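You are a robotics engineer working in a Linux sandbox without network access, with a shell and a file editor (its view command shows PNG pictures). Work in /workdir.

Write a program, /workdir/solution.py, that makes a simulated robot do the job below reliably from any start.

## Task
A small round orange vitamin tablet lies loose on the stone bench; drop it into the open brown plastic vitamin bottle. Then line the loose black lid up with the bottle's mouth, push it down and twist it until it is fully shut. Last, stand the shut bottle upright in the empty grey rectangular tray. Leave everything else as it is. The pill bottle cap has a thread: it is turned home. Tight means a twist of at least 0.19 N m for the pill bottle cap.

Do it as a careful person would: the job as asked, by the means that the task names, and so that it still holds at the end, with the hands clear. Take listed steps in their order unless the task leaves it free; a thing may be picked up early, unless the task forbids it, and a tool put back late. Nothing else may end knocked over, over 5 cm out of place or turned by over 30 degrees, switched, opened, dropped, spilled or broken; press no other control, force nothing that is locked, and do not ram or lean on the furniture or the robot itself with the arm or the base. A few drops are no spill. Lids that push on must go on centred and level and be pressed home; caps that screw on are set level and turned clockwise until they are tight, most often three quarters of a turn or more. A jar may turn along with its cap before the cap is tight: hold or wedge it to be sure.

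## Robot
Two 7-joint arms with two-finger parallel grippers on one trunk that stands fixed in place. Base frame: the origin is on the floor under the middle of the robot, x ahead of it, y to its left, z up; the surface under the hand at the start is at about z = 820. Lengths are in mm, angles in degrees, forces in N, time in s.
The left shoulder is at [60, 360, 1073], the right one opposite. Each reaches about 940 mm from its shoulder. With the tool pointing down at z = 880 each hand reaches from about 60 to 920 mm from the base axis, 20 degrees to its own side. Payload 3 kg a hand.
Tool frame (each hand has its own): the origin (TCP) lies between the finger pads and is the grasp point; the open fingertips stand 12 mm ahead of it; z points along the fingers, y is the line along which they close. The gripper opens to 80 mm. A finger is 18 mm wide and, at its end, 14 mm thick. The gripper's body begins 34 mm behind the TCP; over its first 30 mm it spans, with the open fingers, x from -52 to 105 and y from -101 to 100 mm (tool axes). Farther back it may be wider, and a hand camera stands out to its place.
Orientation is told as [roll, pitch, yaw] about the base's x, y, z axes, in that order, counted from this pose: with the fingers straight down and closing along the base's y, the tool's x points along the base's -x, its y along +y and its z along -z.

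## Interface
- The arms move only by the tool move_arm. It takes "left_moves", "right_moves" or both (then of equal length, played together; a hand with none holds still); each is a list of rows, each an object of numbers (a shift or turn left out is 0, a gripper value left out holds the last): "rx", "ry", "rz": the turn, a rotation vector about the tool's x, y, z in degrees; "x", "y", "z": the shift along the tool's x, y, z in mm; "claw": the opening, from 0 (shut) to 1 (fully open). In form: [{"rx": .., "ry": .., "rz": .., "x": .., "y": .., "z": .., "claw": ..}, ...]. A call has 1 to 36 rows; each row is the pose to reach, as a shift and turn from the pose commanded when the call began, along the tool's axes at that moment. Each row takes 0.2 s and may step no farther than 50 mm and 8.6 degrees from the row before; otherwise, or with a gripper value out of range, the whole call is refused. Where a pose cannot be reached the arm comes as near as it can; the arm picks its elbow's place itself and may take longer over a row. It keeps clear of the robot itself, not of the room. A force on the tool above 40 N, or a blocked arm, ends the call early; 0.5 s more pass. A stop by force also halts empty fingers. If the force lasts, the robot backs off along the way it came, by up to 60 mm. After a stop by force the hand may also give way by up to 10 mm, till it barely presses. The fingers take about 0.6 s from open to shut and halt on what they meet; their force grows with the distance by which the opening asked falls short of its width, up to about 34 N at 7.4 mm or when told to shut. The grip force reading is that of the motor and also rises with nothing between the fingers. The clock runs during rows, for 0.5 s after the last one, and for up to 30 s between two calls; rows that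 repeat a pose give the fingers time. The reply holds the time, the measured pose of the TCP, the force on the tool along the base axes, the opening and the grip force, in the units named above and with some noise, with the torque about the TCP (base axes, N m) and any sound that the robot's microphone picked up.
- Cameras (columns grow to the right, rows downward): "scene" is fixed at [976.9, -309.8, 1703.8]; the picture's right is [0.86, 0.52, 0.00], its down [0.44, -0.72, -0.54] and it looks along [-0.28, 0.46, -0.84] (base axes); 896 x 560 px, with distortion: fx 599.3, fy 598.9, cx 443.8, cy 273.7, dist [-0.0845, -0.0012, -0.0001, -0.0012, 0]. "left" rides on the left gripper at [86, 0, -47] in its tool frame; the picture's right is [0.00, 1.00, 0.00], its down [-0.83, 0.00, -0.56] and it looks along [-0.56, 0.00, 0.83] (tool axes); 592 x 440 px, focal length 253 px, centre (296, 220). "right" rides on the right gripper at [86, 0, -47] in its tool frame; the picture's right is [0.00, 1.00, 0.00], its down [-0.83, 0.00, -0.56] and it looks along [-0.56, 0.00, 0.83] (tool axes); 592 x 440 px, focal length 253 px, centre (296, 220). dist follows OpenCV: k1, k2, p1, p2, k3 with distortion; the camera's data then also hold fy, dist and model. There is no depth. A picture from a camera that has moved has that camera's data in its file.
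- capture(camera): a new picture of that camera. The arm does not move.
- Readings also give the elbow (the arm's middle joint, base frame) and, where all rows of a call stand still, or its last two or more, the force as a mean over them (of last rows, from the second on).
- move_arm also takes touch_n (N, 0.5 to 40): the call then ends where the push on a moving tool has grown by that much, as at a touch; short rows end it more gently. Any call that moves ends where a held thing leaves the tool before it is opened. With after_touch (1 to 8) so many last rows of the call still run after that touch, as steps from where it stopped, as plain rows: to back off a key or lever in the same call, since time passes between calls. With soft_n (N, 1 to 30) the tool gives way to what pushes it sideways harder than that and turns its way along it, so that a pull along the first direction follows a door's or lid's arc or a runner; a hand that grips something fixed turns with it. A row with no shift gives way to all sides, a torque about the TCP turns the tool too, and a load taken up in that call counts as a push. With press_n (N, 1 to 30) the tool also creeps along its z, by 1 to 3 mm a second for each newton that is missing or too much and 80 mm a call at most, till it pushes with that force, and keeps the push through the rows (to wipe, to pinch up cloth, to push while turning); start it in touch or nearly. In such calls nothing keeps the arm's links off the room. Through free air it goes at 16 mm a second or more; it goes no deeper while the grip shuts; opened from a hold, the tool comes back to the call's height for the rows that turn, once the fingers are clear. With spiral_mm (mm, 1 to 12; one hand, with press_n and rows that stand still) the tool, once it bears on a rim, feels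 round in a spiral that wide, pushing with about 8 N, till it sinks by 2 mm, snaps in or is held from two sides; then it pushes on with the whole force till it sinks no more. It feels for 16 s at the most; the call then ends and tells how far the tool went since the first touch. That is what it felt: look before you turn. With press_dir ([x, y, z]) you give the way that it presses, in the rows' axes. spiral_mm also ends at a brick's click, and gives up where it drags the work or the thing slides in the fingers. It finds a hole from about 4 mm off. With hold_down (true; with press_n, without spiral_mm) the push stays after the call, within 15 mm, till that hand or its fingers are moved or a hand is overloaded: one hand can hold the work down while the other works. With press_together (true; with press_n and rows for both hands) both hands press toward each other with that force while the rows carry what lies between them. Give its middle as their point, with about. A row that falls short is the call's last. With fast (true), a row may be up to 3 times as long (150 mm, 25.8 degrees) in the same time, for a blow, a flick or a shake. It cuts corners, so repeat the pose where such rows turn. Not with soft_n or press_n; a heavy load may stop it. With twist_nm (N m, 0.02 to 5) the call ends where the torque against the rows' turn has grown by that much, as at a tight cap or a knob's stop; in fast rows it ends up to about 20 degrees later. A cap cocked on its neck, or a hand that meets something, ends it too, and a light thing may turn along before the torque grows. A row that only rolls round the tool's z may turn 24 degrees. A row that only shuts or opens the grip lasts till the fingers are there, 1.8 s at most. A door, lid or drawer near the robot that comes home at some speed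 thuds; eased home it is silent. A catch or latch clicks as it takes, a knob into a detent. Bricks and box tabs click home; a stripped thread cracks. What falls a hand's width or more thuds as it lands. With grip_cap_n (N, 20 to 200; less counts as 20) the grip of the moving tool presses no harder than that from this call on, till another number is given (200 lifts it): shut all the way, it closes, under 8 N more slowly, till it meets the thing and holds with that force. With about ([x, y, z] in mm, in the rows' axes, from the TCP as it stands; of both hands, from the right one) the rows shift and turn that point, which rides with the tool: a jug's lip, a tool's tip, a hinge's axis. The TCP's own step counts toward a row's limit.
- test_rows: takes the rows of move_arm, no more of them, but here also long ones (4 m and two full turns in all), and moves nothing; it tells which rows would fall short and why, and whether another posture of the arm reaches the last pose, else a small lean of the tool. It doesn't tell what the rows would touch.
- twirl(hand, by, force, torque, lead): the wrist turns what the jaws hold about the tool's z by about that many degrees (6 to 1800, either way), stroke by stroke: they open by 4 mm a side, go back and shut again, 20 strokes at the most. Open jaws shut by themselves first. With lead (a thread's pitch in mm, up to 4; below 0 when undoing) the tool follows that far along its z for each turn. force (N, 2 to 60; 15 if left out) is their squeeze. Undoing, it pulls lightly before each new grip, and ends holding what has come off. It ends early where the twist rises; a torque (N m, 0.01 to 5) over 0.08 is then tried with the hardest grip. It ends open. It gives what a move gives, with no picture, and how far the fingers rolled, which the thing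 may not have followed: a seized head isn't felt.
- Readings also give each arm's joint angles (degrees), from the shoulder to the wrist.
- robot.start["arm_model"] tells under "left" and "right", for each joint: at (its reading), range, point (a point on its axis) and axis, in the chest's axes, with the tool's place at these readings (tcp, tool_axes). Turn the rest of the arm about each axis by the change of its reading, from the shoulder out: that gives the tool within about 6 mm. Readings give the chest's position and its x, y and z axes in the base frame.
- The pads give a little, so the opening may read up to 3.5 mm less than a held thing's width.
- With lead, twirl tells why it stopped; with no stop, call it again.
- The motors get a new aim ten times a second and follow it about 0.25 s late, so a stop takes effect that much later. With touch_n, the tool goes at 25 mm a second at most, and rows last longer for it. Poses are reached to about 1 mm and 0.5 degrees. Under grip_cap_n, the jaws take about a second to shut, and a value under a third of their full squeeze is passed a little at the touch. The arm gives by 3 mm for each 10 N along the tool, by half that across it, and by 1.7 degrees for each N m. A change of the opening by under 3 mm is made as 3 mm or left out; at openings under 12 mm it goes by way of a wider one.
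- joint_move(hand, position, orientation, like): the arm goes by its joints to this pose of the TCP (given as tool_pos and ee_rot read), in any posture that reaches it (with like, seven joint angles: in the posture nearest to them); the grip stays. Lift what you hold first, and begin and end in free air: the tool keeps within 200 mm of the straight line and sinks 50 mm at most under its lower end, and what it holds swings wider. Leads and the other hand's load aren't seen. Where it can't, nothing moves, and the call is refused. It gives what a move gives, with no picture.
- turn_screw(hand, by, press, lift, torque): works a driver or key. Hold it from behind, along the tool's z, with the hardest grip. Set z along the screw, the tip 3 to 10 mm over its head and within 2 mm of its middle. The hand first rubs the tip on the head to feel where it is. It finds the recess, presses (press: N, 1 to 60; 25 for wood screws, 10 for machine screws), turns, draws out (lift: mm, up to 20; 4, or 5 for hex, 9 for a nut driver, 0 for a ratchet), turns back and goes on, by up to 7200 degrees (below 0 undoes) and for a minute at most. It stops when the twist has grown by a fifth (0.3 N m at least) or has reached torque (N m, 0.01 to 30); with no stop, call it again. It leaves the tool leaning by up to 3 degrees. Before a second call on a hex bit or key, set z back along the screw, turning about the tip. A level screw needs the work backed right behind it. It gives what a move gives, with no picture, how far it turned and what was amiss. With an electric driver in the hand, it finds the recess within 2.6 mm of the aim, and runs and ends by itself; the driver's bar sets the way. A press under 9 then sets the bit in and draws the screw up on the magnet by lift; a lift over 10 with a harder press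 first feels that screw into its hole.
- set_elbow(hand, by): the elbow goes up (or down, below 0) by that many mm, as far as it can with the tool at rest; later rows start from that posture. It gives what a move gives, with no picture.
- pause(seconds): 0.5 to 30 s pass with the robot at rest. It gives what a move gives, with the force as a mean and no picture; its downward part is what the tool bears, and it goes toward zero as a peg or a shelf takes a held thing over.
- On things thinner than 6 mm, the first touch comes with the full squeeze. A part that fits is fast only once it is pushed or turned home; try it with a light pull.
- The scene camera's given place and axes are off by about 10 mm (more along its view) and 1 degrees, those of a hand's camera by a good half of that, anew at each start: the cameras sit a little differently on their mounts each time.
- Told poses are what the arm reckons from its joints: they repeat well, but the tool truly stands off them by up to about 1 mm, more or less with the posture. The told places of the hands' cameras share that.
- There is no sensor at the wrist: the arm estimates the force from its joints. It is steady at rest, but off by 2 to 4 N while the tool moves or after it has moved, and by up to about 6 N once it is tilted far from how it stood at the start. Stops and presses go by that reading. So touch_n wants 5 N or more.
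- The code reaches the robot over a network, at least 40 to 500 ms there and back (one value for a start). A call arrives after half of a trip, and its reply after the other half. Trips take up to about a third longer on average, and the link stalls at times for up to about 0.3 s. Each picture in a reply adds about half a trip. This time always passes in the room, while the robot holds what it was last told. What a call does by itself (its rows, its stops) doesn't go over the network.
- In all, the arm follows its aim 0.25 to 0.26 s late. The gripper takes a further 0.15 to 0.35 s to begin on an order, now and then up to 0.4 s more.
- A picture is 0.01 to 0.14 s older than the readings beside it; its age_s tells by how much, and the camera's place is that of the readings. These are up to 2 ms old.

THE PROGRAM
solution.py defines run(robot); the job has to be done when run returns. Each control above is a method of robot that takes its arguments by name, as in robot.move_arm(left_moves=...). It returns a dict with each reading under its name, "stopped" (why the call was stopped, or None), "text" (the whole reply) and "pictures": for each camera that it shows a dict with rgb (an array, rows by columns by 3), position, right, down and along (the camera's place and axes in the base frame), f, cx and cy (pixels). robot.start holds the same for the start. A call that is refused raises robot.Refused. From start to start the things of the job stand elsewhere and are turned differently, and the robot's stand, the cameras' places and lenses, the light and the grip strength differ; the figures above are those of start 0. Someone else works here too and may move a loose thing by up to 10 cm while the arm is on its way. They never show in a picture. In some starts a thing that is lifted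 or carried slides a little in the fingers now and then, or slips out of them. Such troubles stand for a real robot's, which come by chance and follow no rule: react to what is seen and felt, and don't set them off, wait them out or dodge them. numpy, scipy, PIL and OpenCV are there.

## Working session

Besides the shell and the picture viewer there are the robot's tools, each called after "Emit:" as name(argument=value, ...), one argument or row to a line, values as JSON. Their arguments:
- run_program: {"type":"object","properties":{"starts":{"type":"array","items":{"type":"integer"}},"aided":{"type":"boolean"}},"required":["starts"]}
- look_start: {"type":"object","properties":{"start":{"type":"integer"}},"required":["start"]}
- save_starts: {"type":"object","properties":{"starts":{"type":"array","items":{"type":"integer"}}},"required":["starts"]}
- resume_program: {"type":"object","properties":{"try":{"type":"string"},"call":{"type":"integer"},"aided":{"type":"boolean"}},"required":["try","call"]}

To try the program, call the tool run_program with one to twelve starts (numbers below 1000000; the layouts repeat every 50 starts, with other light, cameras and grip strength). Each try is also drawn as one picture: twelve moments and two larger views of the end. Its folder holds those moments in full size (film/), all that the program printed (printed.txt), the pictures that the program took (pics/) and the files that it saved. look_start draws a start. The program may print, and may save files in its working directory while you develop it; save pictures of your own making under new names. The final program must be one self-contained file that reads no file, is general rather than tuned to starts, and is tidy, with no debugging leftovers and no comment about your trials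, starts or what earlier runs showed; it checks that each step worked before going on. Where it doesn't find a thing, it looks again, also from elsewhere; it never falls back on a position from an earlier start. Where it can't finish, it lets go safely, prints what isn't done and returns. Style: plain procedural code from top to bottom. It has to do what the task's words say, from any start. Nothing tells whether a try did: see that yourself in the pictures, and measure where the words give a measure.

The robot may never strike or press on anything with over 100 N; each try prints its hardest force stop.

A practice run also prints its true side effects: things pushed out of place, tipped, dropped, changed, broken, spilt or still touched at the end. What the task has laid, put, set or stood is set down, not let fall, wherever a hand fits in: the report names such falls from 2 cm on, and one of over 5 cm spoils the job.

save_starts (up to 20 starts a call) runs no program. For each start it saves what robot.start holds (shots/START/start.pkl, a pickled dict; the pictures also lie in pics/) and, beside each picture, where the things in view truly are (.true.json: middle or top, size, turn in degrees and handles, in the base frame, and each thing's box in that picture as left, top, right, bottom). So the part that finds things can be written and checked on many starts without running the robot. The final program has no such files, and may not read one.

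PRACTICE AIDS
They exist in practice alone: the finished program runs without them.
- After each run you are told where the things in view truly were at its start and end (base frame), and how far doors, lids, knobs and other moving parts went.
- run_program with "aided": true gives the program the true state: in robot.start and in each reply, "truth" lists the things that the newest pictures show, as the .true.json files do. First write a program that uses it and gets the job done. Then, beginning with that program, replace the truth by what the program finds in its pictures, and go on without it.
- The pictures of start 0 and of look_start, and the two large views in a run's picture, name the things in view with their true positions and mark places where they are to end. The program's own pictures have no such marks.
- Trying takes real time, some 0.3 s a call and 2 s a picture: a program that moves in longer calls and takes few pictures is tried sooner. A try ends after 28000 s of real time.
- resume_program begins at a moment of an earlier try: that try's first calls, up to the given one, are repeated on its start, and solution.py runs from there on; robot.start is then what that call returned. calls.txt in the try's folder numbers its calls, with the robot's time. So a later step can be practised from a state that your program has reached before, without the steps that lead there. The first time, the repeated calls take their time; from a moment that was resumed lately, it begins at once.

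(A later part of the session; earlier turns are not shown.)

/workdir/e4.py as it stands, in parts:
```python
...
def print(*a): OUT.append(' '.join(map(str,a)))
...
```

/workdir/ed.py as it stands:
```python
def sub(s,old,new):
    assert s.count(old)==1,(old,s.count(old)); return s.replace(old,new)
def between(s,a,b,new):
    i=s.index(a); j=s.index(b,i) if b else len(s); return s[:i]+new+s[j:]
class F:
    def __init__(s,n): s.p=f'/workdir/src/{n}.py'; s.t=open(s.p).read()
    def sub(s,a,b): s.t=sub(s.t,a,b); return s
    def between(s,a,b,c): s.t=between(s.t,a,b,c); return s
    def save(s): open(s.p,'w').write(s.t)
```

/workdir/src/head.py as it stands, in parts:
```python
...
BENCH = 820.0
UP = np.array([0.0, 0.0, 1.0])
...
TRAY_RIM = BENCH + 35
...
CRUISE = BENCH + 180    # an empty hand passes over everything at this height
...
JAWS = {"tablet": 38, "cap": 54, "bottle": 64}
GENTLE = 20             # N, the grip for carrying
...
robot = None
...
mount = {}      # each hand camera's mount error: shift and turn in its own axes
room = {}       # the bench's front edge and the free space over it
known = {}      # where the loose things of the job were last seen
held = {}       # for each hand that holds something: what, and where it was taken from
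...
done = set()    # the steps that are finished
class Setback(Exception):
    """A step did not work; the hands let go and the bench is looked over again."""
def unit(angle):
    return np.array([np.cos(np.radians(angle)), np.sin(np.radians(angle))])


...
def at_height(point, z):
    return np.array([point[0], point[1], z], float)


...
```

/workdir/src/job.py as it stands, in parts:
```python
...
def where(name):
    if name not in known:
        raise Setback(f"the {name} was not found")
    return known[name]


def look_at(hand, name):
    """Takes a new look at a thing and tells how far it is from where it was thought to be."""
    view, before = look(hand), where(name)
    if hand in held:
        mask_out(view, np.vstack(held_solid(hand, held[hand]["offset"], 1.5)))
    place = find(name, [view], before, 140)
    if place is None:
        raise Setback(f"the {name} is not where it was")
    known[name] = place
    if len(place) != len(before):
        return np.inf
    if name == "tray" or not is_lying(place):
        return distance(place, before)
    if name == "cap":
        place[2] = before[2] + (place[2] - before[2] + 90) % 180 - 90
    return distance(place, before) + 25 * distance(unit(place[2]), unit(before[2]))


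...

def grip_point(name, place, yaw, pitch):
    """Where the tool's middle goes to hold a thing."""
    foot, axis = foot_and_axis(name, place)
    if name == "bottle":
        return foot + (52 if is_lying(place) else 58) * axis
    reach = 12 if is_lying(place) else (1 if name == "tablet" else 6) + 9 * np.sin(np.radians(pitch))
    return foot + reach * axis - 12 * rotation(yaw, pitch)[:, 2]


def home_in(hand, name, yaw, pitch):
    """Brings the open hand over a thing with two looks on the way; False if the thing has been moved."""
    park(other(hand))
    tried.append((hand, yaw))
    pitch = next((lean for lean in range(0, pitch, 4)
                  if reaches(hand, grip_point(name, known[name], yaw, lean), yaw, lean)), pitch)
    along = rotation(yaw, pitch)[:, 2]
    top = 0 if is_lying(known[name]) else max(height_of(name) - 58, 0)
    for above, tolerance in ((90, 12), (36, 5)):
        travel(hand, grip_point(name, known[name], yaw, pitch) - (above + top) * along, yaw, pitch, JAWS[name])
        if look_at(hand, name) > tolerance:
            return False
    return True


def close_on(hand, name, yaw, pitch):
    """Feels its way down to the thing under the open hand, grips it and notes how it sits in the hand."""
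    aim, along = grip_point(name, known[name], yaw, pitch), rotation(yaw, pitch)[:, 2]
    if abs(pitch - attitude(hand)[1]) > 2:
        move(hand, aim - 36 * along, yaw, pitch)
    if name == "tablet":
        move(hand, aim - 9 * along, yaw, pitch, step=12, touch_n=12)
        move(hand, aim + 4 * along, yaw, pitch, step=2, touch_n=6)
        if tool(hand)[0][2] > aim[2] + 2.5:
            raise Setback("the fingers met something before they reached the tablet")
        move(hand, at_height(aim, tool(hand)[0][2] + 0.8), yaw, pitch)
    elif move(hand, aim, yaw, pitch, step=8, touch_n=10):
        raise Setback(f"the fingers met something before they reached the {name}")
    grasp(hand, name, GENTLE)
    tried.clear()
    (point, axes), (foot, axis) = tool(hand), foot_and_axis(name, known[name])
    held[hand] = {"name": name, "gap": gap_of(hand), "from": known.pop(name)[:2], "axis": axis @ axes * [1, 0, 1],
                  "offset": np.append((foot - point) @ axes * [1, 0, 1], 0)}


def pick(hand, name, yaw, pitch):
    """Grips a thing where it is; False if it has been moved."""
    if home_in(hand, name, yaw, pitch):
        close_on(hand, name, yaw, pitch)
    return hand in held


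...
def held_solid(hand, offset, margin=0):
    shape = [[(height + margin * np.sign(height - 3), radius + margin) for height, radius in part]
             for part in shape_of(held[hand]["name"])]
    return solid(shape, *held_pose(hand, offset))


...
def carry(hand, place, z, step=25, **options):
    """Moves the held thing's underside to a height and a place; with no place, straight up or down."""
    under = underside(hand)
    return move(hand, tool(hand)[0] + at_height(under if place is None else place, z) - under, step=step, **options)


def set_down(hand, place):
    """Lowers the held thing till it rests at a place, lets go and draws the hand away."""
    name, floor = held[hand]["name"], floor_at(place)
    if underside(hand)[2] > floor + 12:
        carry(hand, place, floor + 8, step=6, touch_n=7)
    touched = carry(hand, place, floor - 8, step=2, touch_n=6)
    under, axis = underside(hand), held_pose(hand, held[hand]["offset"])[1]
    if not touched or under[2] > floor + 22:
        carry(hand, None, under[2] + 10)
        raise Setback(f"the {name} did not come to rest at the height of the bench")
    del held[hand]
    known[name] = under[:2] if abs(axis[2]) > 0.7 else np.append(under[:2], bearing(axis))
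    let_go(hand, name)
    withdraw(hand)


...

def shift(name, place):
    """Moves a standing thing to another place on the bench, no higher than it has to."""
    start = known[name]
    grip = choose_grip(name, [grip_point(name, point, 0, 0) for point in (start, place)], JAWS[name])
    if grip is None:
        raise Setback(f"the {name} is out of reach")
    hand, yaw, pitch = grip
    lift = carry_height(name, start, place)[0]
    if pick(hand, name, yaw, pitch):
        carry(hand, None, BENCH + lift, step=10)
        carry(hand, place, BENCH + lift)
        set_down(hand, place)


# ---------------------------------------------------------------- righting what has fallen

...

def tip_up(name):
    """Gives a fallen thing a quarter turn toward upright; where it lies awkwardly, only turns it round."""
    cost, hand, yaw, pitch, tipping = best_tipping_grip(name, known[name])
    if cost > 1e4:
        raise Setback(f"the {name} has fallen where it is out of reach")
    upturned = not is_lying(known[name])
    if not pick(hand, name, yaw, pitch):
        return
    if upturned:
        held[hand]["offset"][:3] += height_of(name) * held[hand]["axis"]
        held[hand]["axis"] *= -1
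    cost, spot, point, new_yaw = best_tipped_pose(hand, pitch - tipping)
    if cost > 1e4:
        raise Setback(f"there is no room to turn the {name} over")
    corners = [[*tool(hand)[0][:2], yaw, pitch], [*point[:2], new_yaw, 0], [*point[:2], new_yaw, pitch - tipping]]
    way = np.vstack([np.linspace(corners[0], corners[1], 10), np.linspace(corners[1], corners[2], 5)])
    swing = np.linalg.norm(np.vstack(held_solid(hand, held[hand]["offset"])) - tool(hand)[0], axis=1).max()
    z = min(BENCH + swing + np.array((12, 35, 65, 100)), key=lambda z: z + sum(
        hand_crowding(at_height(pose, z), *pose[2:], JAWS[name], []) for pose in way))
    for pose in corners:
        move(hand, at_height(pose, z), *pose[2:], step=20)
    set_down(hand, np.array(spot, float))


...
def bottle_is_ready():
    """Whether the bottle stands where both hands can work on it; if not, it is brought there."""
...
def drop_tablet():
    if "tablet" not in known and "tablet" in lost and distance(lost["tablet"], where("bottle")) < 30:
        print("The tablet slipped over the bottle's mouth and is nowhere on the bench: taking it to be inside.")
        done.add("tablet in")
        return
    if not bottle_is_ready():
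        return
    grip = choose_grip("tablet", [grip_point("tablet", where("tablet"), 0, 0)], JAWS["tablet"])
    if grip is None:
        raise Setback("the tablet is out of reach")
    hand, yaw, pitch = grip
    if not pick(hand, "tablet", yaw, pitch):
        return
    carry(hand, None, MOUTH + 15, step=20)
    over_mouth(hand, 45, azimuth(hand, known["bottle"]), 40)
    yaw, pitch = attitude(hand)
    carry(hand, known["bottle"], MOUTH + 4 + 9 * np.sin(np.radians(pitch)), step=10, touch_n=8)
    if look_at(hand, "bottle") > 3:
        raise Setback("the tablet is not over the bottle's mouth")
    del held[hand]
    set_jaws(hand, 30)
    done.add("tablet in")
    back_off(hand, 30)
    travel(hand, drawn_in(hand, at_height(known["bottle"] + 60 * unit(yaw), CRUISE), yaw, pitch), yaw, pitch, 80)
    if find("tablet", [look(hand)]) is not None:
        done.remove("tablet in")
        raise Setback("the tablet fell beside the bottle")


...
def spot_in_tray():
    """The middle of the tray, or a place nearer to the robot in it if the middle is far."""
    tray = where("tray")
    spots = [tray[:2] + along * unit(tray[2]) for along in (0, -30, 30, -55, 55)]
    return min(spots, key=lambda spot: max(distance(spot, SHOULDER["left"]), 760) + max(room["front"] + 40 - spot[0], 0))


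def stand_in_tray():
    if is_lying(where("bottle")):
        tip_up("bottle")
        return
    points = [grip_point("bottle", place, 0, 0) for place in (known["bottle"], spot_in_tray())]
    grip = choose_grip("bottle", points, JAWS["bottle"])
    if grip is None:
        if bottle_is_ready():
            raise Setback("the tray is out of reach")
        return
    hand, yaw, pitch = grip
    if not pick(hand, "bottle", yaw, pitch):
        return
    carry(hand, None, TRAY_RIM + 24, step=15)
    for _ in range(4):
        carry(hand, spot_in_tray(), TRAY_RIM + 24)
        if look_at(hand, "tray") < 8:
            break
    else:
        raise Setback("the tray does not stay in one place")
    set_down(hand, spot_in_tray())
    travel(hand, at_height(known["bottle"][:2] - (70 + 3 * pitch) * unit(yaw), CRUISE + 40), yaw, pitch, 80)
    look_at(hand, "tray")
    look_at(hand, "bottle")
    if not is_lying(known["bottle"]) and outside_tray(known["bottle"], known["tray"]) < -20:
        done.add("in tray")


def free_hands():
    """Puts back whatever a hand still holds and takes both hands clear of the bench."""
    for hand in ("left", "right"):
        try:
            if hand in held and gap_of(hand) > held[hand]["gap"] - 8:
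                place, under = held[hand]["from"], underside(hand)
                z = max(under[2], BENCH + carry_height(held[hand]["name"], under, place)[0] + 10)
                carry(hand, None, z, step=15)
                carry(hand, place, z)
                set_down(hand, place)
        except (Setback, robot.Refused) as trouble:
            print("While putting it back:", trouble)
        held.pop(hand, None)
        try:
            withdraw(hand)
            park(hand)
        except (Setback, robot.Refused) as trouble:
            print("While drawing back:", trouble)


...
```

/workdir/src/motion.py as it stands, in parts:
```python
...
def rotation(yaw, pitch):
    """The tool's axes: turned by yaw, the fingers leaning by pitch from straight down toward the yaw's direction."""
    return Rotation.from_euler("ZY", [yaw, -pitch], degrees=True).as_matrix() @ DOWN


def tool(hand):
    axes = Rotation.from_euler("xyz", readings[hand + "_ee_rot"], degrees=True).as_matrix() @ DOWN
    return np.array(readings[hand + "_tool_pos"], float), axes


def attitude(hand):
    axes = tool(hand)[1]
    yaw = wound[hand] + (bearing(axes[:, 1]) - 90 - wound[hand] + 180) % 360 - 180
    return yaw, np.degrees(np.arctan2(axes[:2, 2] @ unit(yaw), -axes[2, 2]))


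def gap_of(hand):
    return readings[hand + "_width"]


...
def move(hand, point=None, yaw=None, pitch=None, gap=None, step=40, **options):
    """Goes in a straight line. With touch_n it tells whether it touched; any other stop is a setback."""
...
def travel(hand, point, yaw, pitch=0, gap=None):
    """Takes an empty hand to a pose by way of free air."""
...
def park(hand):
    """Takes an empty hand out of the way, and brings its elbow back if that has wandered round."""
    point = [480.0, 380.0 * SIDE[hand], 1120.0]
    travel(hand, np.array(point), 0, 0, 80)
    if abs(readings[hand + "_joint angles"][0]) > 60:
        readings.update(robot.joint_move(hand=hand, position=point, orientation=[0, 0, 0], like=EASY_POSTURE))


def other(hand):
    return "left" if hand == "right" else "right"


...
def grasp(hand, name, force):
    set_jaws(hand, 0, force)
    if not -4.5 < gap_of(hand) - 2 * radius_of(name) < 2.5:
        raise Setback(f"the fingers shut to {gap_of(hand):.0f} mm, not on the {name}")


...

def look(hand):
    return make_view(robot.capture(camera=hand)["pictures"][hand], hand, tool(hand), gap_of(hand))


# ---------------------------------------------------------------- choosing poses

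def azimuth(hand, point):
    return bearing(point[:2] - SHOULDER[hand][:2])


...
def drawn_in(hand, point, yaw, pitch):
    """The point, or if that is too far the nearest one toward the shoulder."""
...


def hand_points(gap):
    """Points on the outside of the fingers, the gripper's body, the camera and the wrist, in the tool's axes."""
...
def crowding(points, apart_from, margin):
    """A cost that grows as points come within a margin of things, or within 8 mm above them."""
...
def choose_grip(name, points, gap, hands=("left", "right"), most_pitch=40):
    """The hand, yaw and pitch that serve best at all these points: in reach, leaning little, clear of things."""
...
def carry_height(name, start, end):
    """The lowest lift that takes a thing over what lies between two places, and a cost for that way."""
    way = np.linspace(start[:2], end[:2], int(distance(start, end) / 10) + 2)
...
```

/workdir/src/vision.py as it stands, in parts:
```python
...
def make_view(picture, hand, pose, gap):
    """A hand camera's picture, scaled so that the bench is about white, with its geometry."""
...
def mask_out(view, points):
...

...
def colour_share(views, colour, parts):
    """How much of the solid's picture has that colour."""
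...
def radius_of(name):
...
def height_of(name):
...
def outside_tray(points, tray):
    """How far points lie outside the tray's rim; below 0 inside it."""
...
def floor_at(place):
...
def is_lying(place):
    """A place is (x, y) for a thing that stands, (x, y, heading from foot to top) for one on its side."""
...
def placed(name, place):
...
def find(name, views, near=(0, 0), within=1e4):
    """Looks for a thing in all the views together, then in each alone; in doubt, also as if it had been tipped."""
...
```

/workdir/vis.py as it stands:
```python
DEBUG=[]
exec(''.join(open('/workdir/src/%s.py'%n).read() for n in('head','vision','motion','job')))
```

View /workdir/v/a.png

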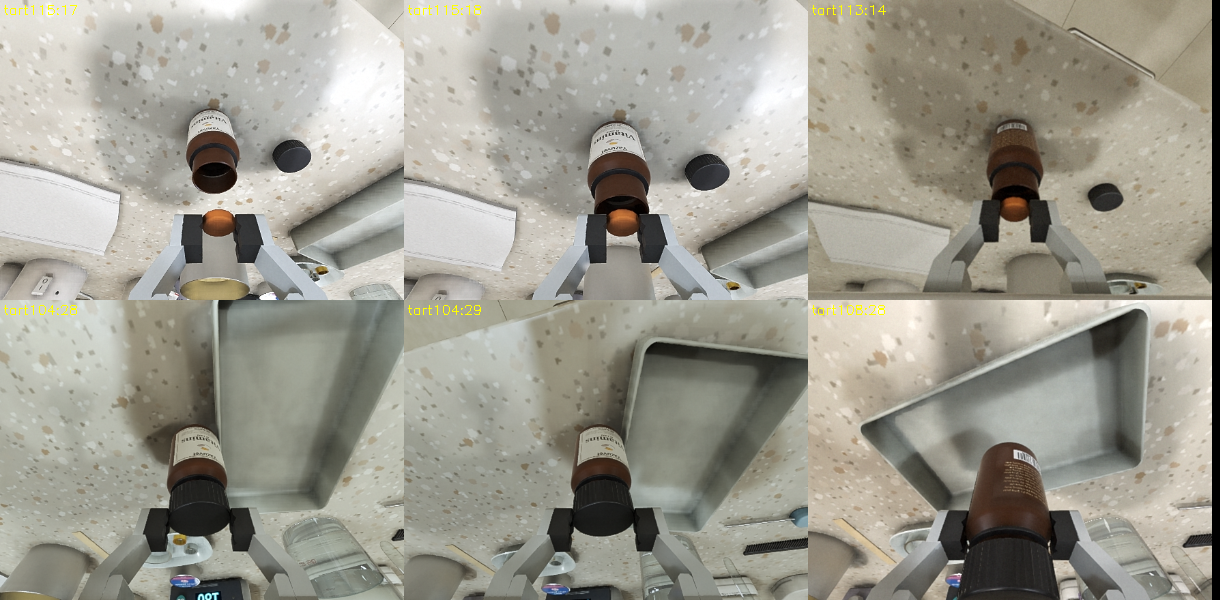

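```bash
cd /workdir && cat > slips.sh <<'E'
for r in "$@"; do echo "== $r"; awk '/close_on\/grasp/ {g=$2" "$5$6$7} /^ *[0-9]+ +[0-9.]+ / {last=$0} /slipped|has slid/ {split(last,a," "); print "  grip",g,"| slip",a[2],a[3],a[5] a[6] a[7]; w=1; n=$4} w && $1=="find" && $2==n {print "     ->",$0; w=0}' runs/$r/out.txt | sed 's/_run_code\///; s/  */ /g'; done
E
sh slips.sh 026_start100 026_start112 026_start114 026_start116 025_start61 025_start105 020_start65 020_start61 020_start59 013_start54 013_start57
```

```text
== 026_start100
 grip 207.6 [744.8,-20.5,878.6] | slip 209.2 stand_in_tray/carry [745.0,-21.0,936.8]
 -> find bottle in 10 -> [719.7 -94. 270.1]
 grip 270.1 [719.3,-101.5,842.1] | slip 271.5 stand_in_tray/tip_up [719.9,-101.7,886.9]
 -> find bottle in 10 -> [720.1 -93.2 269.6]
 grip 372.5 [711.9,-105.1,878.5] | slip 376.2 stand_in_tray/carry [728.4,63.3,936.7]
 -> find bottle in 10 -> [775.5 -39.7 334.7]
 grip 518.5 [744.6,-25.4,878.3] | slip 520.1 stand_in_tray/carry [744.5,-25.9,937.0]
 -> find bottle in 10 -> [709.9 -82.9 244.8]
== 026_start112
 grip 219.2 [725.4,-39.4,877.6] | slip 220.9 stand_in_tray/carry [725.5,-39.3,936.9]
 -> find bottle in 10 -> [726.5 -43.2]
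== 026_start114
 grip 59.5 [803.5,-223.8,877.8] | slip 64.7 bottle_is_ready/shift/carry [741.4,-25.7,896.5]
 -> find bottle in 10 -> [740.3 -25.8]
== 026_start116
 grip 243.4 [724.3,-24.5,878.8] | slip 247.7 stand_in_tray/carry [733.8,145.9,935.8]
 -> find bottle in 10 -> [733.6 94.3]
== 025_start61
 grip 59.5 [777.0,109.0,879.1] | slip 61.7 bottle_is_ready/shift/carry [777.8,108.7,897.2]
 -> find bottle in 10 -> [779.3 108.8]
 grip 121.2 [780.2,108.6,877.9] | slip 124.8 bottle_is_ready/shift/carry [725.5,24.7,897.4]
 -> find bottle in 10 -> [733. 24.1]
 grip 454.9 [733.2,35.6,878.7] | slip 456.4 stand_in_tray/carry [733.2,35.9,938.2]
 -> find bottle in 10 -> [733.3 34.9]
== 025_start105
 grip 204.7 [629.6,-106.8,878.2] | slip 206.2 stand_in_tray/carry [629.9,-106.5,934.8]
 -> find bottle in 10 -> [630.7 -99.6]
 grip 260.6 [631.2,-99.2,878.5] | slip 262.5 stand_in_tray/carry [631.6,-98.3,937.8]
 -> find bottle in 10 -> [ 634.1 -167.6 249. ]
 grip 325.8 [630.7,-177.7,841.7] | slip 327.5 stand_in_tray/tip_up [630.4,-177.8,888.3]
 -> find bottle in 10 -> [ 626.6 -195. 237.7]
== 020_start65
 grip 397.8 [741.7,-18.4,878.6] | slip 399.4 stand_in_tray/carry [741.6,-18.6,936.4]
 -> find bottle in 10 -> [ 786.8 -104.4 -12.5]
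== 020_start61
 grip 576.8 [746.8,32.0,878.1] | slip 578.4 stand_in_tray/carry [747.0,31.5,935.4]
 -> find bottle in 10 -> [746.7 32.3]
 grip 635.4 [747.8,31.8,878.1] | slip 639.2 stand_in_tray/carry [728.0,175.4,937.6]
 -> find bottle in 10 -> [641.7 100.9 206.2]
== 020_start59
 grip 108.3 [681.2,80.0,838.1] | slip 111.9 put_cap_on/seat_cap/over_mouth [680.7,11.2,945.1]
 -> find cap in 10 -> [664.8 41.1]
== 013_start54
 grip | slip 105.2 put_cap_on/seat_cap/over_mouth [680.8,-45.2,955.8]
 -> find cap in 10 -> [613.7 25.1]
 grip | slip 393.6 free_hands/set_down/carry [616.0,23.2,874.6]
 grip | slip 454.5 put_cap_on/seat_cap/over_mouth [633.2,-12.8,941.7]
== 013_start57
```

```bash
cd /workdir && python3 - <<'E'
from ed import *
m=F('motion')
m.sub('''def look(hand):
    return make_view(robot.capture(camera=hand)["pictures"][hand], hand, tool(hand), gap_of(hand))
''','''def look(hand):
    view = make_view(robot.capture(camera=hand)["pictures"][hand], hand, tool(hand), gap_of(hand))
    if hand in held:
        mask_out(view, np.vstack(held_solid(hand, held[hand]["offset"], 1.5)))
    return view
''').save()
j=F('job')
j.sub('''    view, before = look(hand), where(name)
    if hand in held:
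        mask_out(view, np.vstack(held_solid(hand, held[hand]["offset"], 1.5)))
    place = find(name, [view], before, 140)
''','''    before = where(name)
    place = find(name, [look(hand)], before, 140)
''')
j.sub('''def grip_point(''','''def handle_of(name, place):
    """The part that a thing is held by: the shut, standing bottle by its cap, so that it cannot sag far."""
    return "cap" if "cap on" in done and not is_lying(place) else name


def grip_point(''')
j.sub("(52 if is_lying(place) else 58) * axis",'(52 if is_lying(place) else 78 if handle_of(name, place) == "cap" else 58) * axis')
j.sub('''    top = 0 if is_lying(known[name]) else max(height_of(name) - 58, 0)
''','''    top = max(np.vstack(placed(name, known[name]))[:, 2].max() - grip_point(name, known[name], yaw, pitch)[2], 0)
''')
j.sub("    grasp(hand, name, GENTLE)\n","    grasp(hand, handle_of(name, known[name]), GENTLE)\n")
j.sub('''def set_down(''','''def carry_low(hand, place):
    """Takes a thing that has just been gripped to a place, no higher over the bench than it has to go."""
    lift = carry_height(held[hand]["name"], held[hand]["from"], place)[0]
    carry(hand, None, BENCH + lift, step=10)
    carry(hand, place, BENCH + lift)


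def set_down(''')
j.between('def shift(','# ---------------------------------------------------------------- righting','''def shift(name, place):
    """Moves a standing thing to another place on the bench."""
    grip = choose_grip(name, [grip_point(name, point, 0, 0) for point in (known[name], place)], JAWS[name])
    if grip is None:
        raise Setback(f"the {name} is out of reach")
    hand, yaw, pitch = grip
    if pick(hand, name, yaw, pitch):
        carry_low(hand, place)
        set_down(hand, place)


''')
j.sub('''    if look_at(hand, "bottle") > 3:
        raise Setback("the tablet is not over''','''    if colour_share([look(hand)], "brown", placed("bottle", known["bottle"])[1:]) < 0.3:
        raise Setback("the tablet is not over''')
j.sub('''def tip_up(name):''','''def roll_clear(hand, yaw, pitch):
    """If the lying bottle leaves no room for a finger, rolls it off under the fingertips; tells whether it did."""
    place, axes = known["bottle"], rotation(yaw, pitch)
    fingers = hand_points(JAWS["bottle"])[:16]
    left, right = (crowding(grip_point("bottle", place, yaw, pitch) + fingers[side * fingers[:, 1] > 0] @ axes.T,
                            ["bottle"], 8) for side in (1, -1))
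    if abs(left - right) < 30:
        return False
    away = np.sign(right - left) * axes[:, 1]
    tips = hand_points(0)[:16] @ rotation(*attitude(hand)).T
    top = at_height(place, floor_at(place) + 2 * radius_of("bottle") - tips[:, 2].min())
    top -= 11 * away + 10 * at_height(unit(place[2]), 0)
    move(hand, top + 12 * UP, gap=2, step=10)
    if not move(hand, top - 5 * UP, step=2, touch_n=6):
        raise Setback("the fingertips met no bottle")
    move(hand, tool(hand)[0] - 1.5 * UP)
    move(hand, tool(hand)[0] + 44 * away, step=4)
    move(hand, tool(hand)[0] + 15 * UP, step=4)
    return True


def tip_up(name):''')
j.sub('''    if not pick(hand, name, yaw, pitch):
        return
    if upturned:''','''    if not home_in(hand, name, yaw, pitch) or name == "bottle" and roll_clear(hand, yaw, pitch):
        return
    close_on(hand, name, yaw, pitch)
    if upturned:''')
j.between('def stand_in_tray():','def free_hands','''def look_into_tray(hand):
    park(other(hand))
    yaw = azimuth(hand, where("tray"))
    travel(hand, drawn_in(hand, at_height(known["tray"][:2] - 70 * unit(yaw), CRUISE + 40), yaw, 0), yaw, 0, 80)
    look_at(hand, "tray")


def stand_in_tray():
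    if is_lying(where("bottle")):
        tip_up("bottle")
        return
    look_into_tray("left")
    points = [grip_point("bottle", place, 0, 0) for place in (known["bottle"], spot_in_tray())]
    grip = choose_grip("bottle", points, JAWS["bottle"])
    if grip is None:
        if bottle_is_ready():
            raise Setback("the tray is out of reach")
        return
    hand, yaw, pitch = grip
    if not pick(hand, "bottle", yaw, pitch):
        return
    way = np.linspace(held[hand]["from"], spot_in_tray(), 100)
    way = way[outside_tray(way, known["tray"]) > 45]
    if len(way) > 10:
        carry_low(hand, way[-1])
        if carry(hand, None, BENCH + 7, step=4, touch_n=6):
            print("The bottle has slid in the fingers: taking a new hold.")
            set_down(hand, way[-1])
            return
    carry(hand, None, TRAY_RIM + 24, step=15)
    carry(hand, spot_in_tray(), TRAY_RIM + 24)
    if look_at(hand, "tray") > 25:
        raise Setback("the tray is no longer under the bottle")
    set_down(hand, spot_in_tray())
    look_into_tray(hand)
    look_at(hand, "bottle")
    if not is_lying(known["bottle"]) and outside_tray(known["bottle"], known["tray"]) < -20:
        done.add("in tray")


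''')
j.save()
E
cat > t14.py <<'E'
import glob,pickle
from vis import *
import vis
out=[]
for f in sorted(glob.glob('runs/02[056]*/log.pkl')):
    L=pickle.load(open(f,'rb')); mount.update(L['mount']); room.update(L['room'])
    for i,v in enumerate(L['views']):
        if v['tag'][-3:-1]==['drop_tablet','look_at']:
            known.clear(); known.update(v['known']); held.clear(); held.update(v['held']); done.clear()
            view=make_view(v['pic'],v['hand'],v['pose'],v['gap']); vis.tool=lambda h: v['pose']
            mask_out(view,np.vstack(held_solid(v['hand'],held[v['hand']]['offset'],1.5)))
            y=v['pose'][1][:2,1]
            print(f[5:-8],[round(float(colour_share([view],'brown',placed('bottle',known['bottle']+d*y)[1:])),2) for d in(0,15,30)],end='; '); break
E
python3 t14.py; tail -8 runs/026_start110/calls.txt; tail -12 runs/026_start110/out.txt | cut -c1-120
```

```text
020_start58 [0.79, 0.39, 0.01]; 020_start60 [0.78, 0.38, 0.01]; 020_start62 [0.81, 0.4, 0.02]; 020_start64 [0.84, 0.41, 0.01]; 020_start66 [0.79, 0.41, 0.02]; 020_start67 [0.79, 0.38, 0.01]; 020_start68 [0.77, 0.37, 0.01]; 020_start69 [0.79, 0.39, 0.01]; 025_start101 [0.86, 0.42, 0.01]; 025_start102 [0.79, 0.39, 0.01]; 025_start103 [0.82, 0.41, 0.01]; 025_start104 [0.77, 0.36, 0.01]; 025_start105 [0.84, 0.42, 0.01]; 025_start106 [0.76, 0.36, 0.01]; 025_start107 [0.86, 0.44, 0.01]; 025_start61 [0.82, 0.41, 0.02]; 025_start65 [0.81, 0.43, 0.02]; 026_start100 [0.84, 0.41, 0.02]; 026_start104 [0.73, 0.33, 0.0]; 026_start108 [0.79, 0.4, 0.01]; 026_start109 [0.77, 0.37, 0.0]; 026_start110 [0.82, 0.41, 0.01]; 026_start111 [0.81, 0.4, 0.01]; 026_start112 [0.79, 0.38, 0.01]; 026_start113 [0.82, 0.4, 0.01]; 026_start114 [0.83, 0.42, 0.02]; 026_start115 [0.83, 0.4, 0.02]; 026_start116 [0.84,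 0.42, 0.02]; 026_start117 [0.76, 0.37, 0.01]; 125 223.6 s move_arm
126 225.2 s move_arm
127 226.5 s move_arm
128 227.7 s move_arm
129 229.0 s move_arm
130 229.2 s capture
131 230.2 s capture
132 232.5 s move_arm
127  226.5 stand_in_tray/set_down/withdraw l [687.8, 348.0, 983.0] [-14.   0.] F[-0.4, 0.6, -1.8] w64.5 g0.1 q[ -2  19  
128  227.7 _run_code/stand_in_tray/travel l [687.8, 348.0, 999.7] [-14.   0.] F[1.7, -0.9, 0.0] w64.5 g0.0 q[ -2  18   3
129  229.0 _run_code/stand_in_tray/travel l [620.8, 365.0, 1040.1] [-14.   0.] F[-0.3, 0.0, -0.4] w80.0 g0.1 q[ -3   4  
130 view 27 left
        find tray in 1 -> [688.  348.  115.5]
131 view 28 left
            bottle [688.3 347.7] 0.81 0.13 1
            bottle [688.3 347.7] 0.81 0.13 1
            bottle [688.3 347.7] 0.81 0.13 1
        find bottle in 1 -> [688.3 347.7]
132  232.5 free_hands/park/travel l [480.0, 380.1, 1120.2] [-0.  0.] F[2.3, 0.6, -0.2] w80.0 g0.0 q[ -5 -24   2 136   1 
>>> The shut bottle stands in the tray with the tablet in it.
```

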